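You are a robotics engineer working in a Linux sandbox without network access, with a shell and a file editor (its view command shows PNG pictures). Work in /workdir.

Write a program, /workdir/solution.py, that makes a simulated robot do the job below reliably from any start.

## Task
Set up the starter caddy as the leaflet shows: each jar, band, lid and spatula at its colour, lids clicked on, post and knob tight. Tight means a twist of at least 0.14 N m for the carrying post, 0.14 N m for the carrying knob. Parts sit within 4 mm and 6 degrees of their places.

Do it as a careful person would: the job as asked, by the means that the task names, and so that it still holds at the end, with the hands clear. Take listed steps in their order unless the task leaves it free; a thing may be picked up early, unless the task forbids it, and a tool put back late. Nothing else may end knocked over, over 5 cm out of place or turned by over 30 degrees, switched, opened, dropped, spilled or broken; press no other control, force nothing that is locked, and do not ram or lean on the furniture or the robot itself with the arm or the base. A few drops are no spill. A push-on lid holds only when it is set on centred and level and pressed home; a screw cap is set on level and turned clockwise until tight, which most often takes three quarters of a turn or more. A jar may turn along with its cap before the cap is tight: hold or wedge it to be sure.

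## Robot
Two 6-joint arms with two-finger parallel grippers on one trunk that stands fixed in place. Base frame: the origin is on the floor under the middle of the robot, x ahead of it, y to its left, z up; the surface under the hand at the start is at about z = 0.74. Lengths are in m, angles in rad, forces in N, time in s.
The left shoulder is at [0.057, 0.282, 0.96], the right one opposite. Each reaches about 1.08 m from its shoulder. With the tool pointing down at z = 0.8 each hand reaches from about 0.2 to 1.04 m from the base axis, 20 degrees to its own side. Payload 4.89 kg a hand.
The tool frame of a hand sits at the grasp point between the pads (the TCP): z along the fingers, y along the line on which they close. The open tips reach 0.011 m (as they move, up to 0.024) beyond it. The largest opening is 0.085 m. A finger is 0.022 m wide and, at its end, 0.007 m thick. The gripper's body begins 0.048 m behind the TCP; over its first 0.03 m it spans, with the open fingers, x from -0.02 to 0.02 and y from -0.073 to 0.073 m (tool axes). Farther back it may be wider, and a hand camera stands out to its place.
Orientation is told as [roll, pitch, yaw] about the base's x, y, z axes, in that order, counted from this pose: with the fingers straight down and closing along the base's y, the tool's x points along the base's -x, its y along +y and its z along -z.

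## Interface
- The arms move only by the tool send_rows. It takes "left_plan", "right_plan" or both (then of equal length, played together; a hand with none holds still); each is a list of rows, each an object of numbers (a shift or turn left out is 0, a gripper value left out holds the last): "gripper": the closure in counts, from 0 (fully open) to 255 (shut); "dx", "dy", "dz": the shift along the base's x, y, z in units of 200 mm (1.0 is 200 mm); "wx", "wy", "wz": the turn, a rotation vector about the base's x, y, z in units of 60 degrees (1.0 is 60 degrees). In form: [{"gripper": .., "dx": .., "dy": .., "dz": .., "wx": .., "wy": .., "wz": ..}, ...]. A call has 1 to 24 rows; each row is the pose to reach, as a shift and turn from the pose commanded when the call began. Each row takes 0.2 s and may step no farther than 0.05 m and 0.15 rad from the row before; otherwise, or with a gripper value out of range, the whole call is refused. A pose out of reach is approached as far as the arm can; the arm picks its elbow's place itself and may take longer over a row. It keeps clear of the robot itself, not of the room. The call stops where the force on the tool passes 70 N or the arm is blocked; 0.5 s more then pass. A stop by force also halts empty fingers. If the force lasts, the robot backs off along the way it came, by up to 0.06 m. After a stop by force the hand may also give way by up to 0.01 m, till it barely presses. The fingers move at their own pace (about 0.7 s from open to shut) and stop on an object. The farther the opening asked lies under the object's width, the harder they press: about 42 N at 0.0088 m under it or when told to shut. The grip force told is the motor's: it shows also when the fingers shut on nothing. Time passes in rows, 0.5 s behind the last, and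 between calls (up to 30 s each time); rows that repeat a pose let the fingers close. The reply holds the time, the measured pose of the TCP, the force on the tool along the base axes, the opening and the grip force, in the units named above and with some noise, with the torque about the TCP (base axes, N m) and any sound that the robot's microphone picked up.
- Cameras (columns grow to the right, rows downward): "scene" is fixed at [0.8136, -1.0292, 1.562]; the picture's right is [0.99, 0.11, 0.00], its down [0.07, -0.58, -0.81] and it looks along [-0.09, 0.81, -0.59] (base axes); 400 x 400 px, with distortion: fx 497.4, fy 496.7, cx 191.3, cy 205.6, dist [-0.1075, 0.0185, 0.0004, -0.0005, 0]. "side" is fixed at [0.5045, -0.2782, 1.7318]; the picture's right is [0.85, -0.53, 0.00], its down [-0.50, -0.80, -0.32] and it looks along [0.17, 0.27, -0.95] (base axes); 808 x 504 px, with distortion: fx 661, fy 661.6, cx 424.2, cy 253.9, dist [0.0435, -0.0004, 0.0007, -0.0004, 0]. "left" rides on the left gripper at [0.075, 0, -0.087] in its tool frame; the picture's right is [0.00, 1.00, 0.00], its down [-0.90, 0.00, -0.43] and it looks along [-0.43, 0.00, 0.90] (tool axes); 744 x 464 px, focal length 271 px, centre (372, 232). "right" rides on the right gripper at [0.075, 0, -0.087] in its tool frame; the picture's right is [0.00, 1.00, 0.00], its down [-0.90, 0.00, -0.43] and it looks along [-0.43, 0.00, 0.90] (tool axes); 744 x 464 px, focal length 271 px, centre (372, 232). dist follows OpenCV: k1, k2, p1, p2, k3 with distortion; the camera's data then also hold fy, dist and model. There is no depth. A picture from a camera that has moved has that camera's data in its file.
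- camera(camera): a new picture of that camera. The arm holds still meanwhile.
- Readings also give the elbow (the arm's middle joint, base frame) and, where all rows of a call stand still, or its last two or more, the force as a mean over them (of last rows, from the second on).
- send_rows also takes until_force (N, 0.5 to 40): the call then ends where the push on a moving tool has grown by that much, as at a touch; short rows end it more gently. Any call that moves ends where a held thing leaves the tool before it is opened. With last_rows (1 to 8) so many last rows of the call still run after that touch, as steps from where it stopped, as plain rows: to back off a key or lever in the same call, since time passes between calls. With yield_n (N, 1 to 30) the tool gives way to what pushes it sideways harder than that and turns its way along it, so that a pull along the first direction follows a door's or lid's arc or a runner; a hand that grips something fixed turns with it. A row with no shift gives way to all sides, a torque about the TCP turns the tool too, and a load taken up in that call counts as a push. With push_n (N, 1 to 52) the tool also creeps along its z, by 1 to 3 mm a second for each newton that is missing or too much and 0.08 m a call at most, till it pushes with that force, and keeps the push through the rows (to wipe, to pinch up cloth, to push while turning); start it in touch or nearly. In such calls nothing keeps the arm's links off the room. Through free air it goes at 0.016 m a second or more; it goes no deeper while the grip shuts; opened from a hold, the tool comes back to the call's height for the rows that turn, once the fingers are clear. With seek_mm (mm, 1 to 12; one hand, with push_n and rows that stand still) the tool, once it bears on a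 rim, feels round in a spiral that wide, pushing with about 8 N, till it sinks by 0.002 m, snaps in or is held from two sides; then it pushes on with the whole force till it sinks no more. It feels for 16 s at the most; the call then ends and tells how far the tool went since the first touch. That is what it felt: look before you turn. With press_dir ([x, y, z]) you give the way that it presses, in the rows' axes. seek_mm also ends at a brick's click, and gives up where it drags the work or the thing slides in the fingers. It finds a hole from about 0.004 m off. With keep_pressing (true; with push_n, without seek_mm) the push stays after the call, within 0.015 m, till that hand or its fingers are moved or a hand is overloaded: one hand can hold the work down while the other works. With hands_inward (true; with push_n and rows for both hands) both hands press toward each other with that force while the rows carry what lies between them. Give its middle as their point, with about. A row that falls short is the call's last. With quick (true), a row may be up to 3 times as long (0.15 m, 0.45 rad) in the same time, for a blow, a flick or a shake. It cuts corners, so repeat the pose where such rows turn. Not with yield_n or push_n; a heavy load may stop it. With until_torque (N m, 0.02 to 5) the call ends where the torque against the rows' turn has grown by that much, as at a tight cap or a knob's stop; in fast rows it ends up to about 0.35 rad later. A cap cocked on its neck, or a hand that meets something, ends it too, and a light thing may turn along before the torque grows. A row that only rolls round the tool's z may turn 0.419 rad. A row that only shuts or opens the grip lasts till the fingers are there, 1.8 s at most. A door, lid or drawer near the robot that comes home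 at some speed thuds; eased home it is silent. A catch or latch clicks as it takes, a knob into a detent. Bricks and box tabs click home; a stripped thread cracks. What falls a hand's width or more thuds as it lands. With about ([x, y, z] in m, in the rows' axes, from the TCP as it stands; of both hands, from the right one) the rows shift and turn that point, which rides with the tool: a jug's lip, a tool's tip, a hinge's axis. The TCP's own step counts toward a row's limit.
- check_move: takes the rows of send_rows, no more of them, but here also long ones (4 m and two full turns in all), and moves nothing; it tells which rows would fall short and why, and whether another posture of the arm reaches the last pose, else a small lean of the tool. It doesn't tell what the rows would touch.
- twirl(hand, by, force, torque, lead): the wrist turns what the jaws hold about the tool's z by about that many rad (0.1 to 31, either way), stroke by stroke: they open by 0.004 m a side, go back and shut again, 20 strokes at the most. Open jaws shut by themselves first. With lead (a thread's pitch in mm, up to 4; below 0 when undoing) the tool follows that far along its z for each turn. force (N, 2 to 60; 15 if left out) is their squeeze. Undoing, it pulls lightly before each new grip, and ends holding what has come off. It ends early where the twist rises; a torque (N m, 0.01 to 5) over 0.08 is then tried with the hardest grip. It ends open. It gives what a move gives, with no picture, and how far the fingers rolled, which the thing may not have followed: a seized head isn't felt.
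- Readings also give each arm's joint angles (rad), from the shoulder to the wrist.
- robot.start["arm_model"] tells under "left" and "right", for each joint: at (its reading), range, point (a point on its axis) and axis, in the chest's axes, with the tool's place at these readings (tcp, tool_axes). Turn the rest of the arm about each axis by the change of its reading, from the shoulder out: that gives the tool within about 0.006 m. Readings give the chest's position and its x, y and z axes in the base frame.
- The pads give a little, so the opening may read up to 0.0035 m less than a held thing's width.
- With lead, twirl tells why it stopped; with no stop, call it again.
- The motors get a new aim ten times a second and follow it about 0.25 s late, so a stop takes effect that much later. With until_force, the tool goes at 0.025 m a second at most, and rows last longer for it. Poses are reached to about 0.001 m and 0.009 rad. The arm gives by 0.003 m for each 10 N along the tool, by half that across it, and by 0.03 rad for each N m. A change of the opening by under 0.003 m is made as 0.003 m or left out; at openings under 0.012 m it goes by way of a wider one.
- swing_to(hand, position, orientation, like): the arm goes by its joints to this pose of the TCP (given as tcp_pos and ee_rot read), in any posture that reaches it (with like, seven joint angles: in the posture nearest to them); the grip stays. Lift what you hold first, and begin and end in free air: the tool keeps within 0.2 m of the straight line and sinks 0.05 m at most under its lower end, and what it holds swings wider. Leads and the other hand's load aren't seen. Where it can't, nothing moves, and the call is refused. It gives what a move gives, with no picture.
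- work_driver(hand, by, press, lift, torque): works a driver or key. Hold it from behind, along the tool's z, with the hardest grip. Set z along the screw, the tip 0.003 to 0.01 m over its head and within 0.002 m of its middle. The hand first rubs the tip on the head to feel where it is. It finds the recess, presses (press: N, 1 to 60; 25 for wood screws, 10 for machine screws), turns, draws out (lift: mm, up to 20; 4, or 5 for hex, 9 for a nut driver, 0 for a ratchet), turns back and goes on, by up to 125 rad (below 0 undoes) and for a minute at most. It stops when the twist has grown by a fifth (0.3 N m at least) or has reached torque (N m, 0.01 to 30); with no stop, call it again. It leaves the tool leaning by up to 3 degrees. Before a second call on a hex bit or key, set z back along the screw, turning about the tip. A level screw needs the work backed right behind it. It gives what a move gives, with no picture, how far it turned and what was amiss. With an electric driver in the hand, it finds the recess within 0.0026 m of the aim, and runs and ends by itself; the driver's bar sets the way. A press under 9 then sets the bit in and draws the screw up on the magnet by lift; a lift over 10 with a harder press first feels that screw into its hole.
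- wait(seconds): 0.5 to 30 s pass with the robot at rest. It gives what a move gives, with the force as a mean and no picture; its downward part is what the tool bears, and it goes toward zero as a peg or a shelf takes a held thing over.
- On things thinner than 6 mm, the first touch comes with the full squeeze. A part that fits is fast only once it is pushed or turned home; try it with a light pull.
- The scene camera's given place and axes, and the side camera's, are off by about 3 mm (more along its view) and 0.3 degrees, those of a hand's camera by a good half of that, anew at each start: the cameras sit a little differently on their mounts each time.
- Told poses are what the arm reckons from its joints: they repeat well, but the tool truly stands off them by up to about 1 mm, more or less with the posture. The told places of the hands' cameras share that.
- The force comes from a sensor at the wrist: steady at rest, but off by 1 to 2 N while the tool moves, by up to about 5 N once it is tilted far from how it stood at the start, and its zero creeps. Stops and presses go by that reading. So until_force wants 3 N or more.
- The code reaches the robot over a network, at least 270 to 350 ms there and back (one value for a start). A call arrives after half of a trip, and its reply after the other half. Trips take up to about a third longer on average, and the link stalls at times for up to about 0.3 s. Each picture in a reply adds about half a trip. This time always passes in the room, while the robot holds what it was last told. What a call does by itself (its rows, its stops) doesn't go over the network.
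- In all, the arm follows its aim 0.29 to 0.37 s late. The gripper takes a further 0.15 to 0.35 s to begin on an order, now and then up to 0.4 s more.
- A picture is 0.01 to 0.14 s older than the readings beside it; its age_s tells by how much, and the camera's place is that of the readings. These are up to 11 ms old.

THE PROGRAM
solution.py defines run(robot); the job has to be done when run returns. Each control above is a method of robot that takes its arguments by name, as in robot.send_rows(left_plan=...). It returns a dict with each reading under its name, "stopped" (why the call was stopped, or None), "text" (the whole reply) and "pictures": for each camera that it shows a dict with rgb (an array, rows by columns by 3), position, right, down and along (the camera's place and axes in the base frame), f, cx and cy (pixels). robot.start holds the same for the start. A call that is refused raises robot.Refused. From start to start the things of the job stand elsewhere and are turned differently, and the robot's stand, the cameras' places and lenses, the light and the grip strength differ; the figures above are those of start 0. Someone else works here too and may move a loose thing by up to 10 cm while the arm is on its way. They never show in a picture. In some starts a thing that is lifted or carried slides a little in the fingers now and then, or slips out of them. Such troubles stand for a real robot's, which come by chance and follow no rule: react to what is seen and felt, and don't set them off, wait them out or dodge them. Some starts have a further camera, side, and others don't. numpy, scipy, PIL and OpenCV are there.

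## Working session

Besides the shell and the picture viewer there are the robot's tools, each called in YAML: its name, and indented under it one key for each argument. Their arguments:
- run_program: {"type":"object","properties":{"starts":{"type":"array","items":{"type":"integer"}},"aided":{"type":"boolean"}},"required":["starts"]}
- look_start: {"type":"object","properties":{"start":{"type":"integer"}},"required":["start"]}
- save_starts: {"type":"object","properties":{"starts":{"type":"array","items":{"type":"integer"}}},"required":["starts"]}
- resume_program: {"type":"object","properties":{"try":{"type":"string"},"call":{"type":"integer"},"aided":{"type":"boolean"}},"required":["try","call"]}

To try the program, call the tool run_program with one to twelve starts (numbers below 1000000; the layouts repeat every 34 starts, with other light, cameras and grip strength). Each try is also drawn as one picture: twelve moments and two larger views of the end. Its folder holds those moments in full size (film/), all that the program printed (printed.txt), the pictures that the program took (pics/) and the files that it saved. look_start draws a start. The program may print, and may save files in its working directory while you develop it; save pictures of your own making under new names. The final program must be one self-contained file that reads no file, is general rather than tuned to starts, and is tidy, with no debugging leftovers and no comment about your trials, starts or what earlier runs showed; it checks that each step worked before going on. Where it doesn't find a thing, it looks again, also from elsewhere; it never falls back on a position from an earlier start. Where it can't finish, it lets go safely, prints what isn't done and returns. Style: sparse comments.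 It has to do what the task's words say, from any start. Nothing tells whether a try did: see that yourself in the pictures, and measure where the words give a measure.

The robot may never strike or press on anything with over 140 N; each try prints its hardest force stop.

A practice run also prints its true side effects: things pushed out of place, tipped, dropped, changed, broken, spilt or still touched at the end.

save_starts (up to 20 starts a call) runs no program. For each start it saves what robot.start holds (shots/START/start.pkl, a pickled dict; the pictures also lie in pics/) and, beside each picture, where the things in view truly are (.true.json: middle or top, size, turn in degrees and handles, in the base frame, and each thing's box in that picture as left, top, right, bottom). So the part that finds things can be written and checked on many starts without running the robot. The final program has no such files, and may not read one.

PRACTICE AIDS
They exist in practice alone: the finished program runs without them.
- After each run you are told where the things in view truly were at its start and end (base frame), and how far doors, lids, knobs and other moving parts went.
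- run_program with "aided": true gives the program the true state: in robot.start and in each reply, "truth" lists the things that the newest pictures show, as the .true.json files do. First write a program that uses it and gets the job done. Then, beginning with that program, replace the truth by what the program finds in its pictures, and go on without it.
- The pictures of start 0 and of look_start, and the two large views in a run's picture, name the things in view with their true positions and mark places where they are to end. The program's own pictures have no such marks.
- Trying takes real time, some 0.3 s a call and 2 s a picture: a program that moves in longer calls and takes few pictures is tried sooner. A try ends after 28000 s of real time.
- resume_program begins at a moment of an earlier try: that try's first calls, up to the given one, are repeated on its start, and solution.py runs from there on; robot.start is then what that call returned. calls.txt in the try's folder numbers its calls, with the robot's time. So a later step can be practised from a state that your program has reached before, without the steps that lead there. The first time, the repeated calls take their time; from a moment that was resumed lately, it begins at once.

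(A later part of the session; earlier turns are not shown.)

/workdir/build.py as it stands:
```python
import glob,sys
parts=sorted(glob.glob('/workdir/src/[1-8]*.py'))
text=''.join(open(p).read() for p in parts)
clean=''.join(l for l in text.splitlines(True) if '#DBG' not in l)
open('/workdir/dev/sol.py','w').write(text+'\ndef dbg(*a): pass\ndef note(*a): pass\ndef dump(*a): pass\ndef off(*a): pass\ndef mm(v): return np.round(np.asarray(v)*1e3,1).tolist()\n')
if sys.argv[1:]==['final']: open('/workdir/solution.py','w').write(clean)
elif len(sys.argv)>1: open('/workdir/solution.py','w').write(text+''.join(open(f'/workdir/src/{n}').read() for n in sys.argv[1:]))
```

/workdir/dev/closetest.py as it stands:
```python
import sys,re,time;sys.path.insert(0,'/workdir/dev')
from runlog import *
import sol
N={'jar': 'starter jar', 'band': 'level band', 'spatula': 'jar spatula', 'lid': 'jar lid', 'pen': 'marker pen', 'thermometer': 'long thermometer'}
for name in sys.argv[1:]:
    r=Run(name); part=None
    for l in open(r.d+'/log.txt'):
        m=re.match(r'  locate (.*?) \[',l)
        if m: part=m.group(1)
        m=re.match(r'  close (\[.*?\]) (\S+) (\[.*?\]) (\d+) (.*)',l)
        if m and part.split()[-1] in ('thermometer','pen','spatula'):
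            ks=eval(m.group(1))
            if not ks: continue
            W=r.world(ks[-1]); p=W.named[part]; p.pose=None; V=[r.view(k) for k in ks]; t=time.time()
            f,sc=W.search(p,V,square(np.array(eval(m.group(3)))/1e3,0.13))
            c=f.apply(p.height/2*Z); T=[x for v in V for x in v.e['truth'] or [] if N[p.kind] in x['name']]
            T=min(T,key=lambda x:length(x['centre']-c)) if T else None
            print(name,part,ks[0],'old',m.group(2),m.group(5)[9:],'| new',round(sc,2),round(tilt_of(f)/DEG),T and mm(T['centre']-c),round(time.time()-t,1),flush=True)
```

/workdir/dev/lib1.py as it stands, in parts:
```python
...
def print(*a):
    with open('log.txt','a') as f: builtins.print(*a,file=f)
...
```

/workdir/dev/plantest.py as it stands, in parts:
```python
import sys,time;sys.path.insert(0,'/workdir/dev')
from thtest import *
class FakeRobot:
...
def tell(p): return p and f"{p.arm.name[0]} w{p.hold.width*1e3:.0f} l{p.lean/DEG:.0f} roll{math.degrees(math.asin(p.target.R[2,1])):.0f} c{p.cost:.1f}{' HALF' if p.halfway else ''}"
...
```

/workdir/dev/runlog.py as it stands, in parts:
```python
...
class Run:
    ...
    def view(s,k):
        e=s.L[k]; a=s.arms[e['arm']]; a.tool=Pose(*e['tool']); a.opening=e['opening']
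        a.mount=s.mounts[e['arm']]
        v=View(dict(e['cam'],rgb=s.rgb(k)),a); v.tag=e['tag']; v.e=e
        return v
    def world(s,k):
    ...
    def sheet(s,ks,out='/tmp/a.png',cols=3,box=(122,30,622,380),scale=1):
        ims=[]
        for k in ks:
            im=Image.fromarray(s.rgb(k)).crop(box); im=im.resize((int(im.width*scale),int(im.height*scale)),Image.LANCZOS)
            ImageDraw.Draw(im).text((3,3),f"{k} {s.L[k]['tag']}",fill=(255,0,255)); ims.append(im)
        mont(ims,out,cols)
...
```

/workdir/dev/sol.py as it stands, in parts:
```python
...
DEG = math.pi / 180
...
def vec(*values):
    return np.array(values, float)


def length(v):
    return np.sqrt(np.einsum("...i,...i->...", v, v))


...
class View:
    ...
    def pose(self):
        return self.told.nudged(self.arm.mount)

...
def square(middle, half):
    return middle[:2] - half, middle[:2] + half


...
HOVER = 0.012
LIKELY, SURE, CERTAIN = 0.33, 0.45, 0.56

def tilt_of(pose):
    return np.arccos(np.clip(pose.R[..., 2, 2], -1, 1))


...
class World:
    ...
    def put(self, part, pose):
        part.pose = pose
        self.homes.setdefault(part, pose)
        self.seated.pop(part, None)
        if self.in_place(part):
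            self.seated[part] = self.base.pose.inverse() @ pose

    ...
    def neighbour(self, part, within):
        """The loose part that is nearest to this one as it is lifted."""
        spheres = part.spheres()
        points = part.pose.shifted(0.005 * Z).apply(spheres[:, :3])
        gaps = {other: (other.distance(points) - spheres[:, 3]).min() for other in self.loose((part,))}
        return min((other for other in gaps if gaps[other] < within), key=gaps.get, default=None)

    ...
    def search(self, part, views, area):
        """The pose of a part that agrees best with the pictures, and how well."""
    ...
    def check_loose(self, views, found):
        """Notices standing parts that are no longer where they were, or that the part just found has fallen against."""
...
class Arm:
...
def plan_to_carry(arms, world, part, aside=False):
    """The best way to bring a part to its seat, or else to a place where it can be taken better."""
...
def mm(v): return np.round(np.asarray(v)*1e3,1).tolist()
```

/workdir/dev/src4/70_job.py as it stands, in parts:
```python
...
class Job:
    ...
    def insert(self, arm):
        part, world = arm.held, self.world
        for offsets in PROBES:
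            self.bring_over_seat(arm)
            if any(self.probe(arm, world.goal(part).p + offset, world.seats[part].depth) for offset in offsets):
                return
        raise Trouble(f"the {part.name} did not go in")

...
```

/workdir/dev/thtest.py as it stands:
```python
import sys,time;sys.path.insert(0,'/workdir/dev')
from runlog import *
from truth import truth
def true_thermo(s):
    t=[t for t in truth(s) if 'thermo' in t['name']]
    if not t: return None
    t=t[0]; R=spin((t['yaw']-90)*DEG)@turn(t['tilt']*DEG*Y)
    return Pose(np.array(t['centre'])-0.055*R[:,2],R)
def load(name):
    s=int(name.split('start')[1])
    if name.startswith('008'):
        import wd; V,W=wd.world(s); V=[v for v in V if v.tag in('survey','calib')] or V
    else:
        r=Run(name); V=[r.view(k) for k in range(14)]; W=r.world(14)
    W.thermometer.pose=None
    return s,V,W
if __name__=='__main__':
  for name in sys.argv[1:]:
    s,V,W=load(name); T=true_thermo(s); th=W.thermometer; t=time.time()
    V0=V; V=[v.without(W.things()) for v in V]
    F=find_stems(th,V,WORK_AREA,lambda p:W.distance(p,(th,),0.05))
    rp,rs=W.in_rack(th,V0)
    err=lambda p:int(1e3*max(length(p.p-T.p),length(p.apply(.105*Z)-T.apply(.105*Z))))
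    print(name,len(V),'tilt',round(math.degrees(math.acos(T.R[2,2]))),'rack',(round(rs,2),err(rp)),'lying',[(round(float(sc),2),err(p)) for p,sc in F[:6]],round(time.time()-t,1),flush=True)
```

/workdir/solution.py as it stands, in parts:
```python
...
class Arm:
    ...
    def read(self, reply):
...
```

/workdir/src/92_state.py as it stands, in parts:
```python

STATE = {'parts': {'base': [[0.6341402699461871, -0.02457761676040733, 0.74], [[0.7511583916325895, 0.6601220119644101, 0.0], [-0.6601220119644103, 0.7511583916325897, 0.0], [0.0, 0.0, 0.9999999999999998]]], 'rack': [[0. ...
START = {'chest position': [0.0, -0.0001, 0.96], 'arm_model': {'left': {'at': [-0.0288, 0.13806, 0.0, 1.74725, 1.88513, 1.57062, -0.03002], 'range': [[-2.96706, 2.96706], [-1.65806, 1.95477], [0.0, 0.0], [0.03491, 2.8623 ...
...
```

```bash
cd /workdir; (OMP_NUM_THREADS=1 timeout 550 python dev/closetest.py 022_start121 2>&1 | grep -v cand > /tmp/pa.txt &  OMP_NUM_THREADS=1 timeout 550 python dev/closetest.py 022_start118 2>&1 > /tmp/pb.txt; wait); cat /tmp/pa.txt /tmp/pb.txt; grep -v "cand\|^found\|  base" runs/022_start118/log.txt | sed -n '/^thermometer/,$p' | grep -v "confirm [^t]" | cut -c1-200 | tail -40
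```

```text
022_start121 thermometer 14 old 0.73  | new 0.77 81 None 6.6
022_start121 thermometer 117 old 0.73  | new 0.78 81 None 6.0
022_start118 thermometer 14 old 0.76  | new 0.77 81 None 6.5
022_start118 thermometer 127 old 0.46  | new 0.42 1 None 6.0
022_start118 thermometer 132 old 0.48  | new 0.42 1 None 5.3
022_start118 thermometer 137 old 0.46  | new 0.46 1 None 5.3
022_start118 thermometer 142 old 0.43  | new 0.4 1 None 5.4
022_start118 thermometer 147 old 0.6  | new 0.59 1 None 5.8
022_start118 thermometer 156 old 0.38  | new 0.46 3 None 4.1
022_start118 thermometer 161 old 0.46  | new 0.4 1 None 5.1
022_start118 thermometer 166 old 0.42  | new 0.46 81 None 4.4
022_start118 thermometer 171 old 0.41  | new 0.39 1 None 5.7
022_start118 thermometer 176 old 0.41  | new 0.43 62 None 5.4
022_start118 thermometer 181 old 0.42  | new 0.46 1 None 5.5
022_start118 thermometer 186 old 0.44  | new 0.44 1 None 5.6
022_start118 thermometer 191 old 0.43  | new 0.47 1 None 4.8
022_start118 thermometer 196 old 0.52  | new 0.52 1 None 4.5
022_start118 thermometer 201 old 0.51  | new 0.51 2 None 6.1
022_start118 thermometer 206 old 0.44  | new 0.43 2 None 4.9
022_start118 thermometer 211 old 0.38  | new 0.39 81 None 5.8
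022_start118 thermometer 216 old 0.39  | new 0.41 81 None 5.4
  locate thermometer [600.0, -220.0, 755.0] [137, 138, 139] 0.5 [842.3, -195.7, 746.0]
  close [137, 138, 139, 140, 141] 0.46 [907.5, -147.2, 746.0] 2 
  locate thermometer [800.0, -20.0, 755.0] [142, 143, 144] 0.44 [824.5, -207.3, 746.0]
  close [142, 143, 144, 145, 146] 0.43 [827.5, -210.1, 746.0] 0 
  locate thermometer [400.0, -20.0, 755.0] [147, 148, 149] 0.57 [604.1, -31.7, 746.0]
  close [147, 148, 149, 150, 151] 0.6 [874.2, -166.6, 746.0] 0 
thermometer t 1728 right lean 0 w 36.0 54.0 cost 0.0 
  sight 152 0.44 0.33 [5.1, -1.8, 0.0] tilt [17.0, -12.8]
thermometer t 1742 right lean 0 w 36.0 54.0 cost 0.1 
  sight 154 0.38 0.32 [-0.2, 0.8, 0.0] tilt [19.1, -22.8]
  gripped 26.0 0.1 [-0.1, 0.2, -0.1]
TROUBLE the thermometer was not between the fingers
  locate thermometer [880.1, -168.9, 787.0] [156, 157, 158] 0.39 [871.9, -170.7, 746.0]
  close [156, 157, 158, 159, 160] 0.38 [604.6, -32.9, 746.0] 3 
  locate thermometer [800.0, -220.0, 787.0] [161, 162, 163] 0.41 [845.2, -197.7, 746.0]
  close [161, 162, 163, 164, 165] 0.46 [874.8, -175.7, 746.0] 1 
  locate thermometer [1000.0, -220.0, 755.0] [166, 167, 168] 0.47 [1214.2, -388.7, 741.4]
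  close [166, 167, 168, 169, 170] 0.42 [1295.3, -408.6, 741.4] 81 
  locate thermometer [800.0, -20.0, 755.0] [171, 172, 173] 0.41 [827.9, -208.5, 746.0]
  close [171, 172, 173, 174, 175] 0.41 [600.4, -32.4, 746.0] 1 
  locate thermometer [1000.0, -20.0, 787.0] [176, 177, 178] 0.37 [873.7, -130.3, 766.4]
  close [176, 177, 178, 179, 180] 0.41 [810.3, -161.7, 850.2] 170 
  locate thermometer [600.0, -220.0, 755.0] [181, 182, 183] 0.49 [842.7, -195.2, 746.0]
  close [181, 182, 183, 184, 185] 0.42 [845.0, -201.3, 746.0] 1 
  locate thermometer [600.0, -20.0, 783.0] [186, 187, 188] 0.39 [821.8, -218.2, 746.0]
  close [186, 187, 188, 189, 190] 0.44 [904.4, -147.4, 746.0] 1 
  locate thermometer [800.0, 180.0, 755.0] [191, 192, 193] 0.47 [884.4, -160.7, 746.0]
  close [191, 192, 193, 194, 195] 0.43 [886.6, -161.5, 746.0] 1 
  locate thermometer [600.0, 180.0, 755.0] [196, 197, 198] 0.57 [874.1, -174.8, 746.0]
  close [196, 197, 198, 199, 200] 0.52 [600.2, -31.3, 746.0] 0 
  locate thermometer [400.0, -20.0, 755.0] [201, 202, 203] 0.51 [603.6, -31.3, 746.0]
  close [201, 202, 203, 204, 205] 0.51 [875.8, -166.8, 746.0] 1 
  locate thermometer [400.0, 180.0, 755.0] [206, 207, 208] 0.5 [549.2, -15.3, 796.8]
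  close [206, 207, 208, 209, 210] 0.44 [883.9, -163.5, 746.0] 2 
  locate thermometer [600.0, 380.0, 755.0] [211, 212, 213] 0.37 [650.9, 499.3, 741.4]
  close [211, 212, 213, 214, 215] 0.38 [644.0, 500.4, 741.4] 81 
  locate thermometer [200.0, 180.0, 755.0] [216, 217, 218] 0.5 [352.8, 196.9, 741.4]
  close [216, 217, 218, 219, 220] 0.39 [407.7, 254.4, 741.4] 81 
  confirm thermometer 221 0.42 0.29 [-0.1, -0.4, -0.3] [5.1, -2.1] mid [-0.8, -0.9]  
cpu 217
```

```bash
cd /workdir; python - <<'E'
import glob,re
rows=[]
for f in sorted(glob.glob('runs/0[12][39]_*/log.txt')+glob.glob('runs/02[012]_*/log.txt')):
    part=None;c=[]
    for l in open(f):
        m=re.match(r'      cand \d+ (\S+) (\S+) (\S+) (\[.*\]) (\d+)',l)
        if m: c.append((float(m[1])*float(m[2])**.7*max(float(m[3]),0)**.3,float(m[1]),float(m[2]),float(m[3]),int(m[5]))); continue
        m=re.match(r'  locate (.*?) \[',l)
        if m: part=m[1]; c=[]
        if l.startswith('  close') and c:
            b=max(c); rows.append((part.split()[-1],f.split('/')[1],*np.round(b,2)) if 0 else (part.split()[-1],f.split('/')[1],round(b[0],2),*b[1:])); c=[]
from collections import defaultdict
D=defaultdict(list)
for r in rows: D[r[0]].append(r[1:])
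for k,v in D.items():
    print(k)
    print('  ',' '.join(f"{r[0][0:3]}.{r[0].split('start')[1]}:{r[1]:.2f}/m{r[3]:.2f}/q{r[4]:.2f}/t{r[5]}" for r in sorted(v,key=lambda r:r[4])))
E
```

```text
thermometer
   019.53:0.42/m0.50/q0.27/t1 022.118:0.41/m0.47/q0.29/t1 019.53:0.40/m0.44/q0.31/t81 022.118:0.40/m0.44/q0.31/t81 019.53:0.44/m0.50/q0.32/t1 022.118:0.38/m0.41/q0.32/t3 019.53:0.40/m0.50/q0.33/t58 022.118:0.44/m0.49/q0.33/t0 019.53:0.45/m0.51/q0.34/t1 022.118:0.46/m0.53/q0.34/t1 022.118:0.44/m0.49/q0.34/t1 022.118:0.42/m0.46/q0.35/t81 019.53:0.46/m0.51/q0.36/t0 019.53:0.44/m0.48/q0.37/t81 022.118:0.41/m0.50/q0.37/t170 022.118:0.43/m0.45/q0.38/t1 022.118:0.48/m0.52/q0.39/t2 022.118:0.43/m0.45/q0.39/t1 022.118:0.44/m0.47/q0.39/t2 022.118:0.38/m0.37/q0.39/t81 022.118:0.45/m0.48/q0.40/t2 022.118:0.46/m0.48/q0.42/t1 022.118:0.52/m0.57/q0.42/t0 019.53:0.51/m0.54/q0.46/t88 022.118:0.51/m0.51/q0.51/t1 019.59:0.71/m0.79/q0.55/t81 022.127:0.71/m0.78/q0.56/t81 019.53:0.48/m0.44/q0.57/t80 019.67:0.70/m0.77/q0.57/t79 022.110:0.72/m0.79/q0.57/t81 019.79:0.71/m0.78/q0.58/t81 022.110:0.72/m0.79/q0.58/t81 022.127:0.73/m0.80/q0.58/t81 022.118:0.60/m0.61/q0.59/t0 019.71:0.64/m0.66/q0.60/t81 022.110:0.74/m0.81/q0.60/t81 019.59:0.74/m0.81/q0.61/t82 019.67:0.74/m0.80/q0.61/t80 022.113:0.73/m0.79/q0.61/t81 019.71:0.73/m0.79/q0.62/t79 022.121:0.73/m0.79/q0.62/t81 019.52:0.72/m0.76/q0.63/t80 019.53:0.72/m0.76/q0.63/t82 019.76:0.74/m0.79/q0.64/t81 022.110:0.76/m0.82/q0.64/t81 022.121:0.73/m0.77/q0.64/t81 019.50:0.75/m0.79/q0.65/t82 019.52:0.75/m0.79/q0.66/t81 019.60:0.77/m0.83/q0.66/t81 019.72:0.72/m0.75/q0.66/t81 019.76:0.77/m0.83/q0.66/t81 022.110:0.76/m0.80/q0.66/t81 022.118:0.76/m0.80/q0.66/t81 019.76:0.77/m0.81/q0.67/t82 019.53:0.78/m0.82/q0.68/t79 019.52:0.77/m0.81/q0.69/t80 019.96:0.70/m0.70/q0.69/t87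 019.39:0.80/m0.84/q0.70/t82 019.96:0.76/m0.78/q0.70/t82 022.110:0.80/m0.83/q0.72/t81 022.125:0.80/m0.83/q0.72/t3 019.72:0.76/m0.77/q0.73/t81 019.76:0.80/m0.83/q0.73/t81 022.117:0.79/m0.81/q0.74/t81 019.39:0.81/m0.84/q0.75/t81 022.123:0.81/m0.83/q0.76/t2 022.132:0.83/m0.85/q0.77/t2 022.111:0.85/m0.87/q0.79/t3 022.112:0.87/m0.90/q0.80/t2 022.115:0.88/m0.90/q0.84/t3
jar
   022.123:0.17/m0.23/q0.19/t72 019.71:0.33/m0.42/q0.28/t30 019.79:0.67/m0.70/q0.62/t0 019.79:0.66/m0.68/q0.63/t0 019.79:0.69/m0.71/q0.64/t0 019.79:0.70/m0.71/q0.67/t0 019.79:0.70/m0.71/q0.69/t0 022.110:0.72/m0.73/q0.71/t0 019.39:0.74/m0.74/q0.73/t0 019.79:0.76/m0.77/q0.74/t0 019.79:0.73/m0.72/q0.75/t0 022.110:0.74/m0.73/q0.75/t0 022.117:0.73/m0.83/q0.77/t89 019.79:0.79/m0.80/q0.78/t0 019.76:0.79/m0.79/q0.79/t0 019.79:0.79/m0.79/q0.80/t0 019.71:0.77/m0.88/q0.81/t59 019.79:0.82/m0.83/q0.81/t0 019.79:0.83/m0.83/q0.82/t0 022.113:0.83/m0.83/q0.83/t0 019.79:0.83/m0.83/q0.84/t0 022.112:0.83/m0.82/q0.85/t0 019.71:0.61/m0.61/q0.86/t90 019.79:0.85/m0.85/q0.86/t0 019.79:0.86/m0.86/q0.86/t0 019.79:0.87/m0.87/q0.86/t0 019.71:0.83/m0.82/q0.87/t0 019.60:0.91/m0.92/q0.88/t0 019.79:0.87/m0.87/q0.88/t0 019.79:0.90/m0.90/q0.89/t0 019.79:0.89/m0.88/q0.90/t0 019.79:0.91/m0.91/q0.90/t0 019.79:0.91/m0.90/q0.92/t0 019.79:0.91/m0.90/q0.92/t0 019.79:0.92/m0.91/q0.94/t0 019.79:0.92/m0.91/q0.94/t0 022.117:0.90/m0.89/q0.94/t0
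lid
   019.53:0.34/m0.39/q0.25/t0 019.50:0.73/m0.88/q0.47/t0 019.50:0.72/m0.86/q0.48/t0 019.50:0.72/m0.86/q0.48/t0 019.50:0.73/m0.88/q0.48/t0 019.50:0.74/m0.88/q0.49/t0 019.50:0.73/m0.87/q0.49/t0 019.50:0.73/m0.87/q0.49/t0 019.50:0.73/m0.87/q0.49/t0 019.50:0.74/m0.88/q0.49/t0 019.50:0.72/m0.85/q0.49/t0 019.50:0.74/m0.87/q0.50/t0 019.50:0.74/m0.87/q0.50/t0 019.50:0.74/m0.88/q0.50/t0 019.50:0.73/m0.86/q0.50/t0 019.50:0.73/m0.86/q0.50/t0 019.50:0.72/m0.85/q0.50/t0 019.50:0.74/m0.86/q0.51/t0 019.50:0.73/m0.85/q0.51/t0 019.50:0.74/m0.86/q0.51/t0 019.50:0.74/m0.86/q0.51/t0 019.50:0.72/m0.84/q0.51/t0 019.76:0.95/m0.97/q0.92/t0 019.60:0.96/m0.97/q0.93/t0
knob
   019.53:0.21/m0.31/q0.13/t102 019.53:0.23/m0.33/q0.14/t60 019.53:0.25/m0.34/q0.17/t74 019.53:0.27/m0.37/q0.19/t87 019.53:0.28/m0.36/q0.21/t88 019.53:0.32/m0.44/q0.21/t93 019.53:0.29/m0.37/q0.23/t130 019.53:0.31/m0.41/q0.23/t111 019.53:0.34/m0.46/q0.24/t32 019.53:0.33/m0.44/q0.25/t102 019.53:0.33/m0.43/q0.26/t95 019.53:0.39/m0.46/q0.26/t0 019.53:0.36/m0.44/q0.31/t39 019.53:0.33/m0.39/q0.32/t89 019.53:0.40/m0.51/q0.34/t89 019.79:0.95/m0.96/q0.94/t0
pen
   019.53:0.33/m0.45/q0.23/t172 019.53:0.38/m0.52/q0.26/t91 019.53:0.40/m0.56/q0.26/t90 019.53:0.37/m0.47/q0.31/t83 019.53:0.41/m0.53/q0.32/t123 019.59:0.42/m0.55/q0.32/t81 019.53:0.35/m0.36/q0.34/t0 019.59:0.52/m0.69/q0.39/t93 019.53:0.46/m0.56/q0.40/t101 019.53:0.50/m0.53/q0.45/t0 019.59:0.60/m0.68/q0.62/t90 019.79:0.80/m0.90/q0.86/t0
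post
   019.53:0.27/m0.34/q0.15/t0 019.53:0.33/m0.41/q0.19/t0 019.53:0.31/m0.42/q0.21/t10 019.53:0.30/m0.45/q0.21/t91 019.79:0.26/m0.33/q0.21/t89 019.53:0.34/m0.45/q0.25/t89 019.53:0.40/m0.58/q0.26/t7 019.53:0.27/m0.28/q0.26/t0 019.53:0.22/m0.20/q0.27/t0 019.53:0.37/m0.50/q0.27/t90 019.53:0.34/m0.49/q0.27/t94 019.53:0.35/m0.49/q0.27/t91 019.53:0.33/m0.42/q0.28/t91 019.79:0.31/m0.38/q0.28/t71 019.79:0.43/m0.60/q0.30/t89 019.79:0.39/m0.50/q0.30/t72 019.79:0.36/m0.49/q0.31/t87 019.79:0.36/m0.45/q0.31/t113 019.79:0.40/m0.52/q0.31/t114 019.53:0.28/m0.48/q0.33/t90 019.79:0.35/m0.47/q0.36/t71 019.79:0.39/m0.46/q0.37/t67 019.79:0.46/m0.55/q0.45/t65 019.79:0.61/m0.69/q0.47/t0 019.79:0.51/m0.60/q0.51/t84 019.79:0.66/m0.77/q0.67/t90 019.79:0.69/m0.80/q0.71/t75
band
   019.59:0.88/m0.93/q0.78/t0 019.59:0.81/m0.94/q0.82/t17 019.79:0.94/m0.97/q0.87/t0
spatula
   019.79:0.26/m0.40/q0.22/t106 019.79:0.23/m0.25/q0.25/t88 019.79:0.26/m0.30/q0.25/t134 019.79:0.25/m0.48/q0.25/t89 019.79:0.23/m0.47/q0.25/t105 019.79:0.24/m0.51/q0.25/t107 019.79:0.24/m0.38/q0.29/t91 019.79:0.33/m0.55/q0.33/t104 019.79:0.31/m0.43/q0.33/t100 019.79:0.29/m0.51/q0.33/t107 019.79:0.37/m0.51/q0.36/t91 019.79:0.49/m0.74/q0.47/t2 019.59:0.49/m0.48/q0.53/t0 019.79:0.65/m0.82/q0.57/t2 019.79:0.55/m0.79/q0.69/t0 019.79:0.66/m0.74/q0.71/t0 019.79:0.67/m0.93/q0.72/t0 019.79:0.58/m0.89/q0.78/t1 022.117:0.88/m0.93/q0.78/t90 019.59:0.73/m0.81/q0.80/t0 022.117:0.90/m0.94/q0.82/t90 022.117:0.81/m0.91/q0.86/t89 022.117:0.93/m0.96/q0.87/t90 019.67:0.81/m0.76/q0.94/t0
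```

```bash
cd /workdir; sed -i 's/LIKELY, SURE, CERTAIN = 0.33, 0.45, 0.56/LIKELY, SURE, CERTAIN = 0.33, 0.45, 0.62/' src/40_world.py; python build.py; grep -v "cand\|^found\|  base" runs/022_start123/log.txt | grep -n -A12 "slipped" | cut -c1-200 | head -40
cat > /tmp/t2.py <<'E'
import sys,time;sys.path.insert(0,'/workdir/dev')
from plantest import *
import sol
r=Run('022_start123')
ks=[41,42,43]
W=r.world(ks[-1]); p=W.named['green jar']; p.pose=None; V=[r.view(k) for k in ks]
import re
L=[l for l in open(r.d+'/log.txt') if l.startswith('  locate green jar')][0]
spot=np.array(eval(re.search(r'\[.*?\]',L)[0]))/1e3
f,sc=W.search(p,V,square(spot,0.17)); print(sc,mm(f.p),tilt_of(f)/DEG)
before={q.name:q.pose.p.copy() for q in W.parts if q.pose}
W.put(p,f); W.check_loose(V,p)
print({q.name:mm(q.pose.p-before[q.name]) for q in W.parts if q.pose and q.name in before and length(q.pose.p-before[q.name])>0})
FakeRobot.start.setdefault('text',''); FakeRobot.start.setdefault('stopped',None)
arms=[Arm(FakeRobot,n,W) for n in ('left','right')]
for q in W.parts:
    if q.pose: W.homes[q]=q.pose
pl=plan_to_carry(arms,W,p); print(tell(pl), W.neighbour(p,0.001) and W.neighbour(p,0.001).name)
r.sheet(ks)
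E
python /tmp/t2.py
```

```text
49:TROUBLE the green jar slipped out of the fingers
50-  locate green jar [575.0, 86.3, 783.0] [38, 39, 40] 0.1 [559.5, 279.4, 820.0]
51-  locate green jar [600.0, 180.0, 755.0] [41, 42, 43] 0.26 [574.4, 349.1, 765.8]
52-  locate green jar [600.0, -20.0, 755.0] [44, 45, 46] 0.08 [483.7, 58.0, 899.4]
53-  locate green jar [400.0, 180.0, 755.0] [47, 48, 49] 0.15 [596.6, 339.4, 781.1]
54-  locate green jar [400.0, -20.0, 755.0] [50, 51, 52] 0.0 None
55-  locate green jar [800.0, 180.0, 755.0] [53, 54, 55] 0.0 None
56-  locate green jar [800.0, -20.0, 783.0] [56, 57, 58] 0.0 None
57-  locate green jar [600.0, 380.0, 755.0] [59, 60, 61] 0.24 [597.2, 355.1, 751.6]
58-  locate green jar [600.0, -220.0, 755.0] [62, 63, 64] 0.0 None
59-  locate green jar [400.0, 380.0, 755.0] [65, 66, 67] 0.32 [596.8, 350.6, 766.8]
60-  locate green jar [800.0, -220.0, 787.0] [68, 69, 70] 0.0 None
61-  locate green jar [1000.0, -20.0, 755.0] [71, 72, 73] 0.0 None
0.10237239297242696 [554.9, 254.4, 835.8] 146.7819410966122
{'yellow lid': [-16.4, 27.3, 0.0], 'red lid': [0.1, 17.6, 0.0]}
l w48 l116 roll-0 c6.3 HALF None
```

```bash
cd /workdir; cat > /tmp/t2.py <<'E'
import sys,time;sys.path.insert(0,'/workdir/dev')
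from plantest import *
import sol
r=Run('022_start123')
for ks,spot in (([41,42,43],vec(.6,.18,.755)),([59,60,61],vec(.6,.38,.755))):
    W=r.world(ks[-1]); p=W.named['green jar']; p.pose=None; V=[r.view(k) for k in ks]
    f,sc=W.search(p,V,square(spot,0.17)); print(sc,mm(f.p),tilt_of(f)/DEG)
    before={q.name:q.pose.p.copy() for q in W.parts if q.pose}
    W.put(p,f); W.check_loose(V,p)
    print({q.name:mm(q.pose.p-before[q.name]) for q in W.parts if q.pose and q.name in before and length(q.pose.p-before[q.name])>0})
    FakeRobot.start.setdefault('text',''); FakeRobot.start.setdefault('stopped',None)
    arms=[Arm(FakeRobot,n,W) for n in ('left','right')]
    for q in W.parts:
        if q.pose: W.homes[q]=q.pose
    pl=plan_to_carry(arms,W,p); print(tell(pl), W.neighbour(p,0.001) and W.neighbour(p,0.001).name)
E
python /tmp/t2.py
```

```text
0.523303562213561 [577.4, 350.1, 761.4] 80.5994303165878
{'yellow lid': [-16.3, 27.3, 0.0], 'red lid': [0.2, 17.6, 0.0]}
l w48 l49 roll10 c2.6 red lid
0.4620519951437546 [581.3, 351.2, 758.4] 66.85442229197106
{'yellow lid': [-16.0, 27.6, 0.0], 'red lid': [0.3, 18.5, 0.0]}
l w48 l34 roll0 c1.7 None
```

```bash
cd /workdir; python build.py 90_debug.py; wc -l solution.py; python -c "import ast;ast.parse(open('solution.py').read())"
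```

```text
2192 solution.py
```

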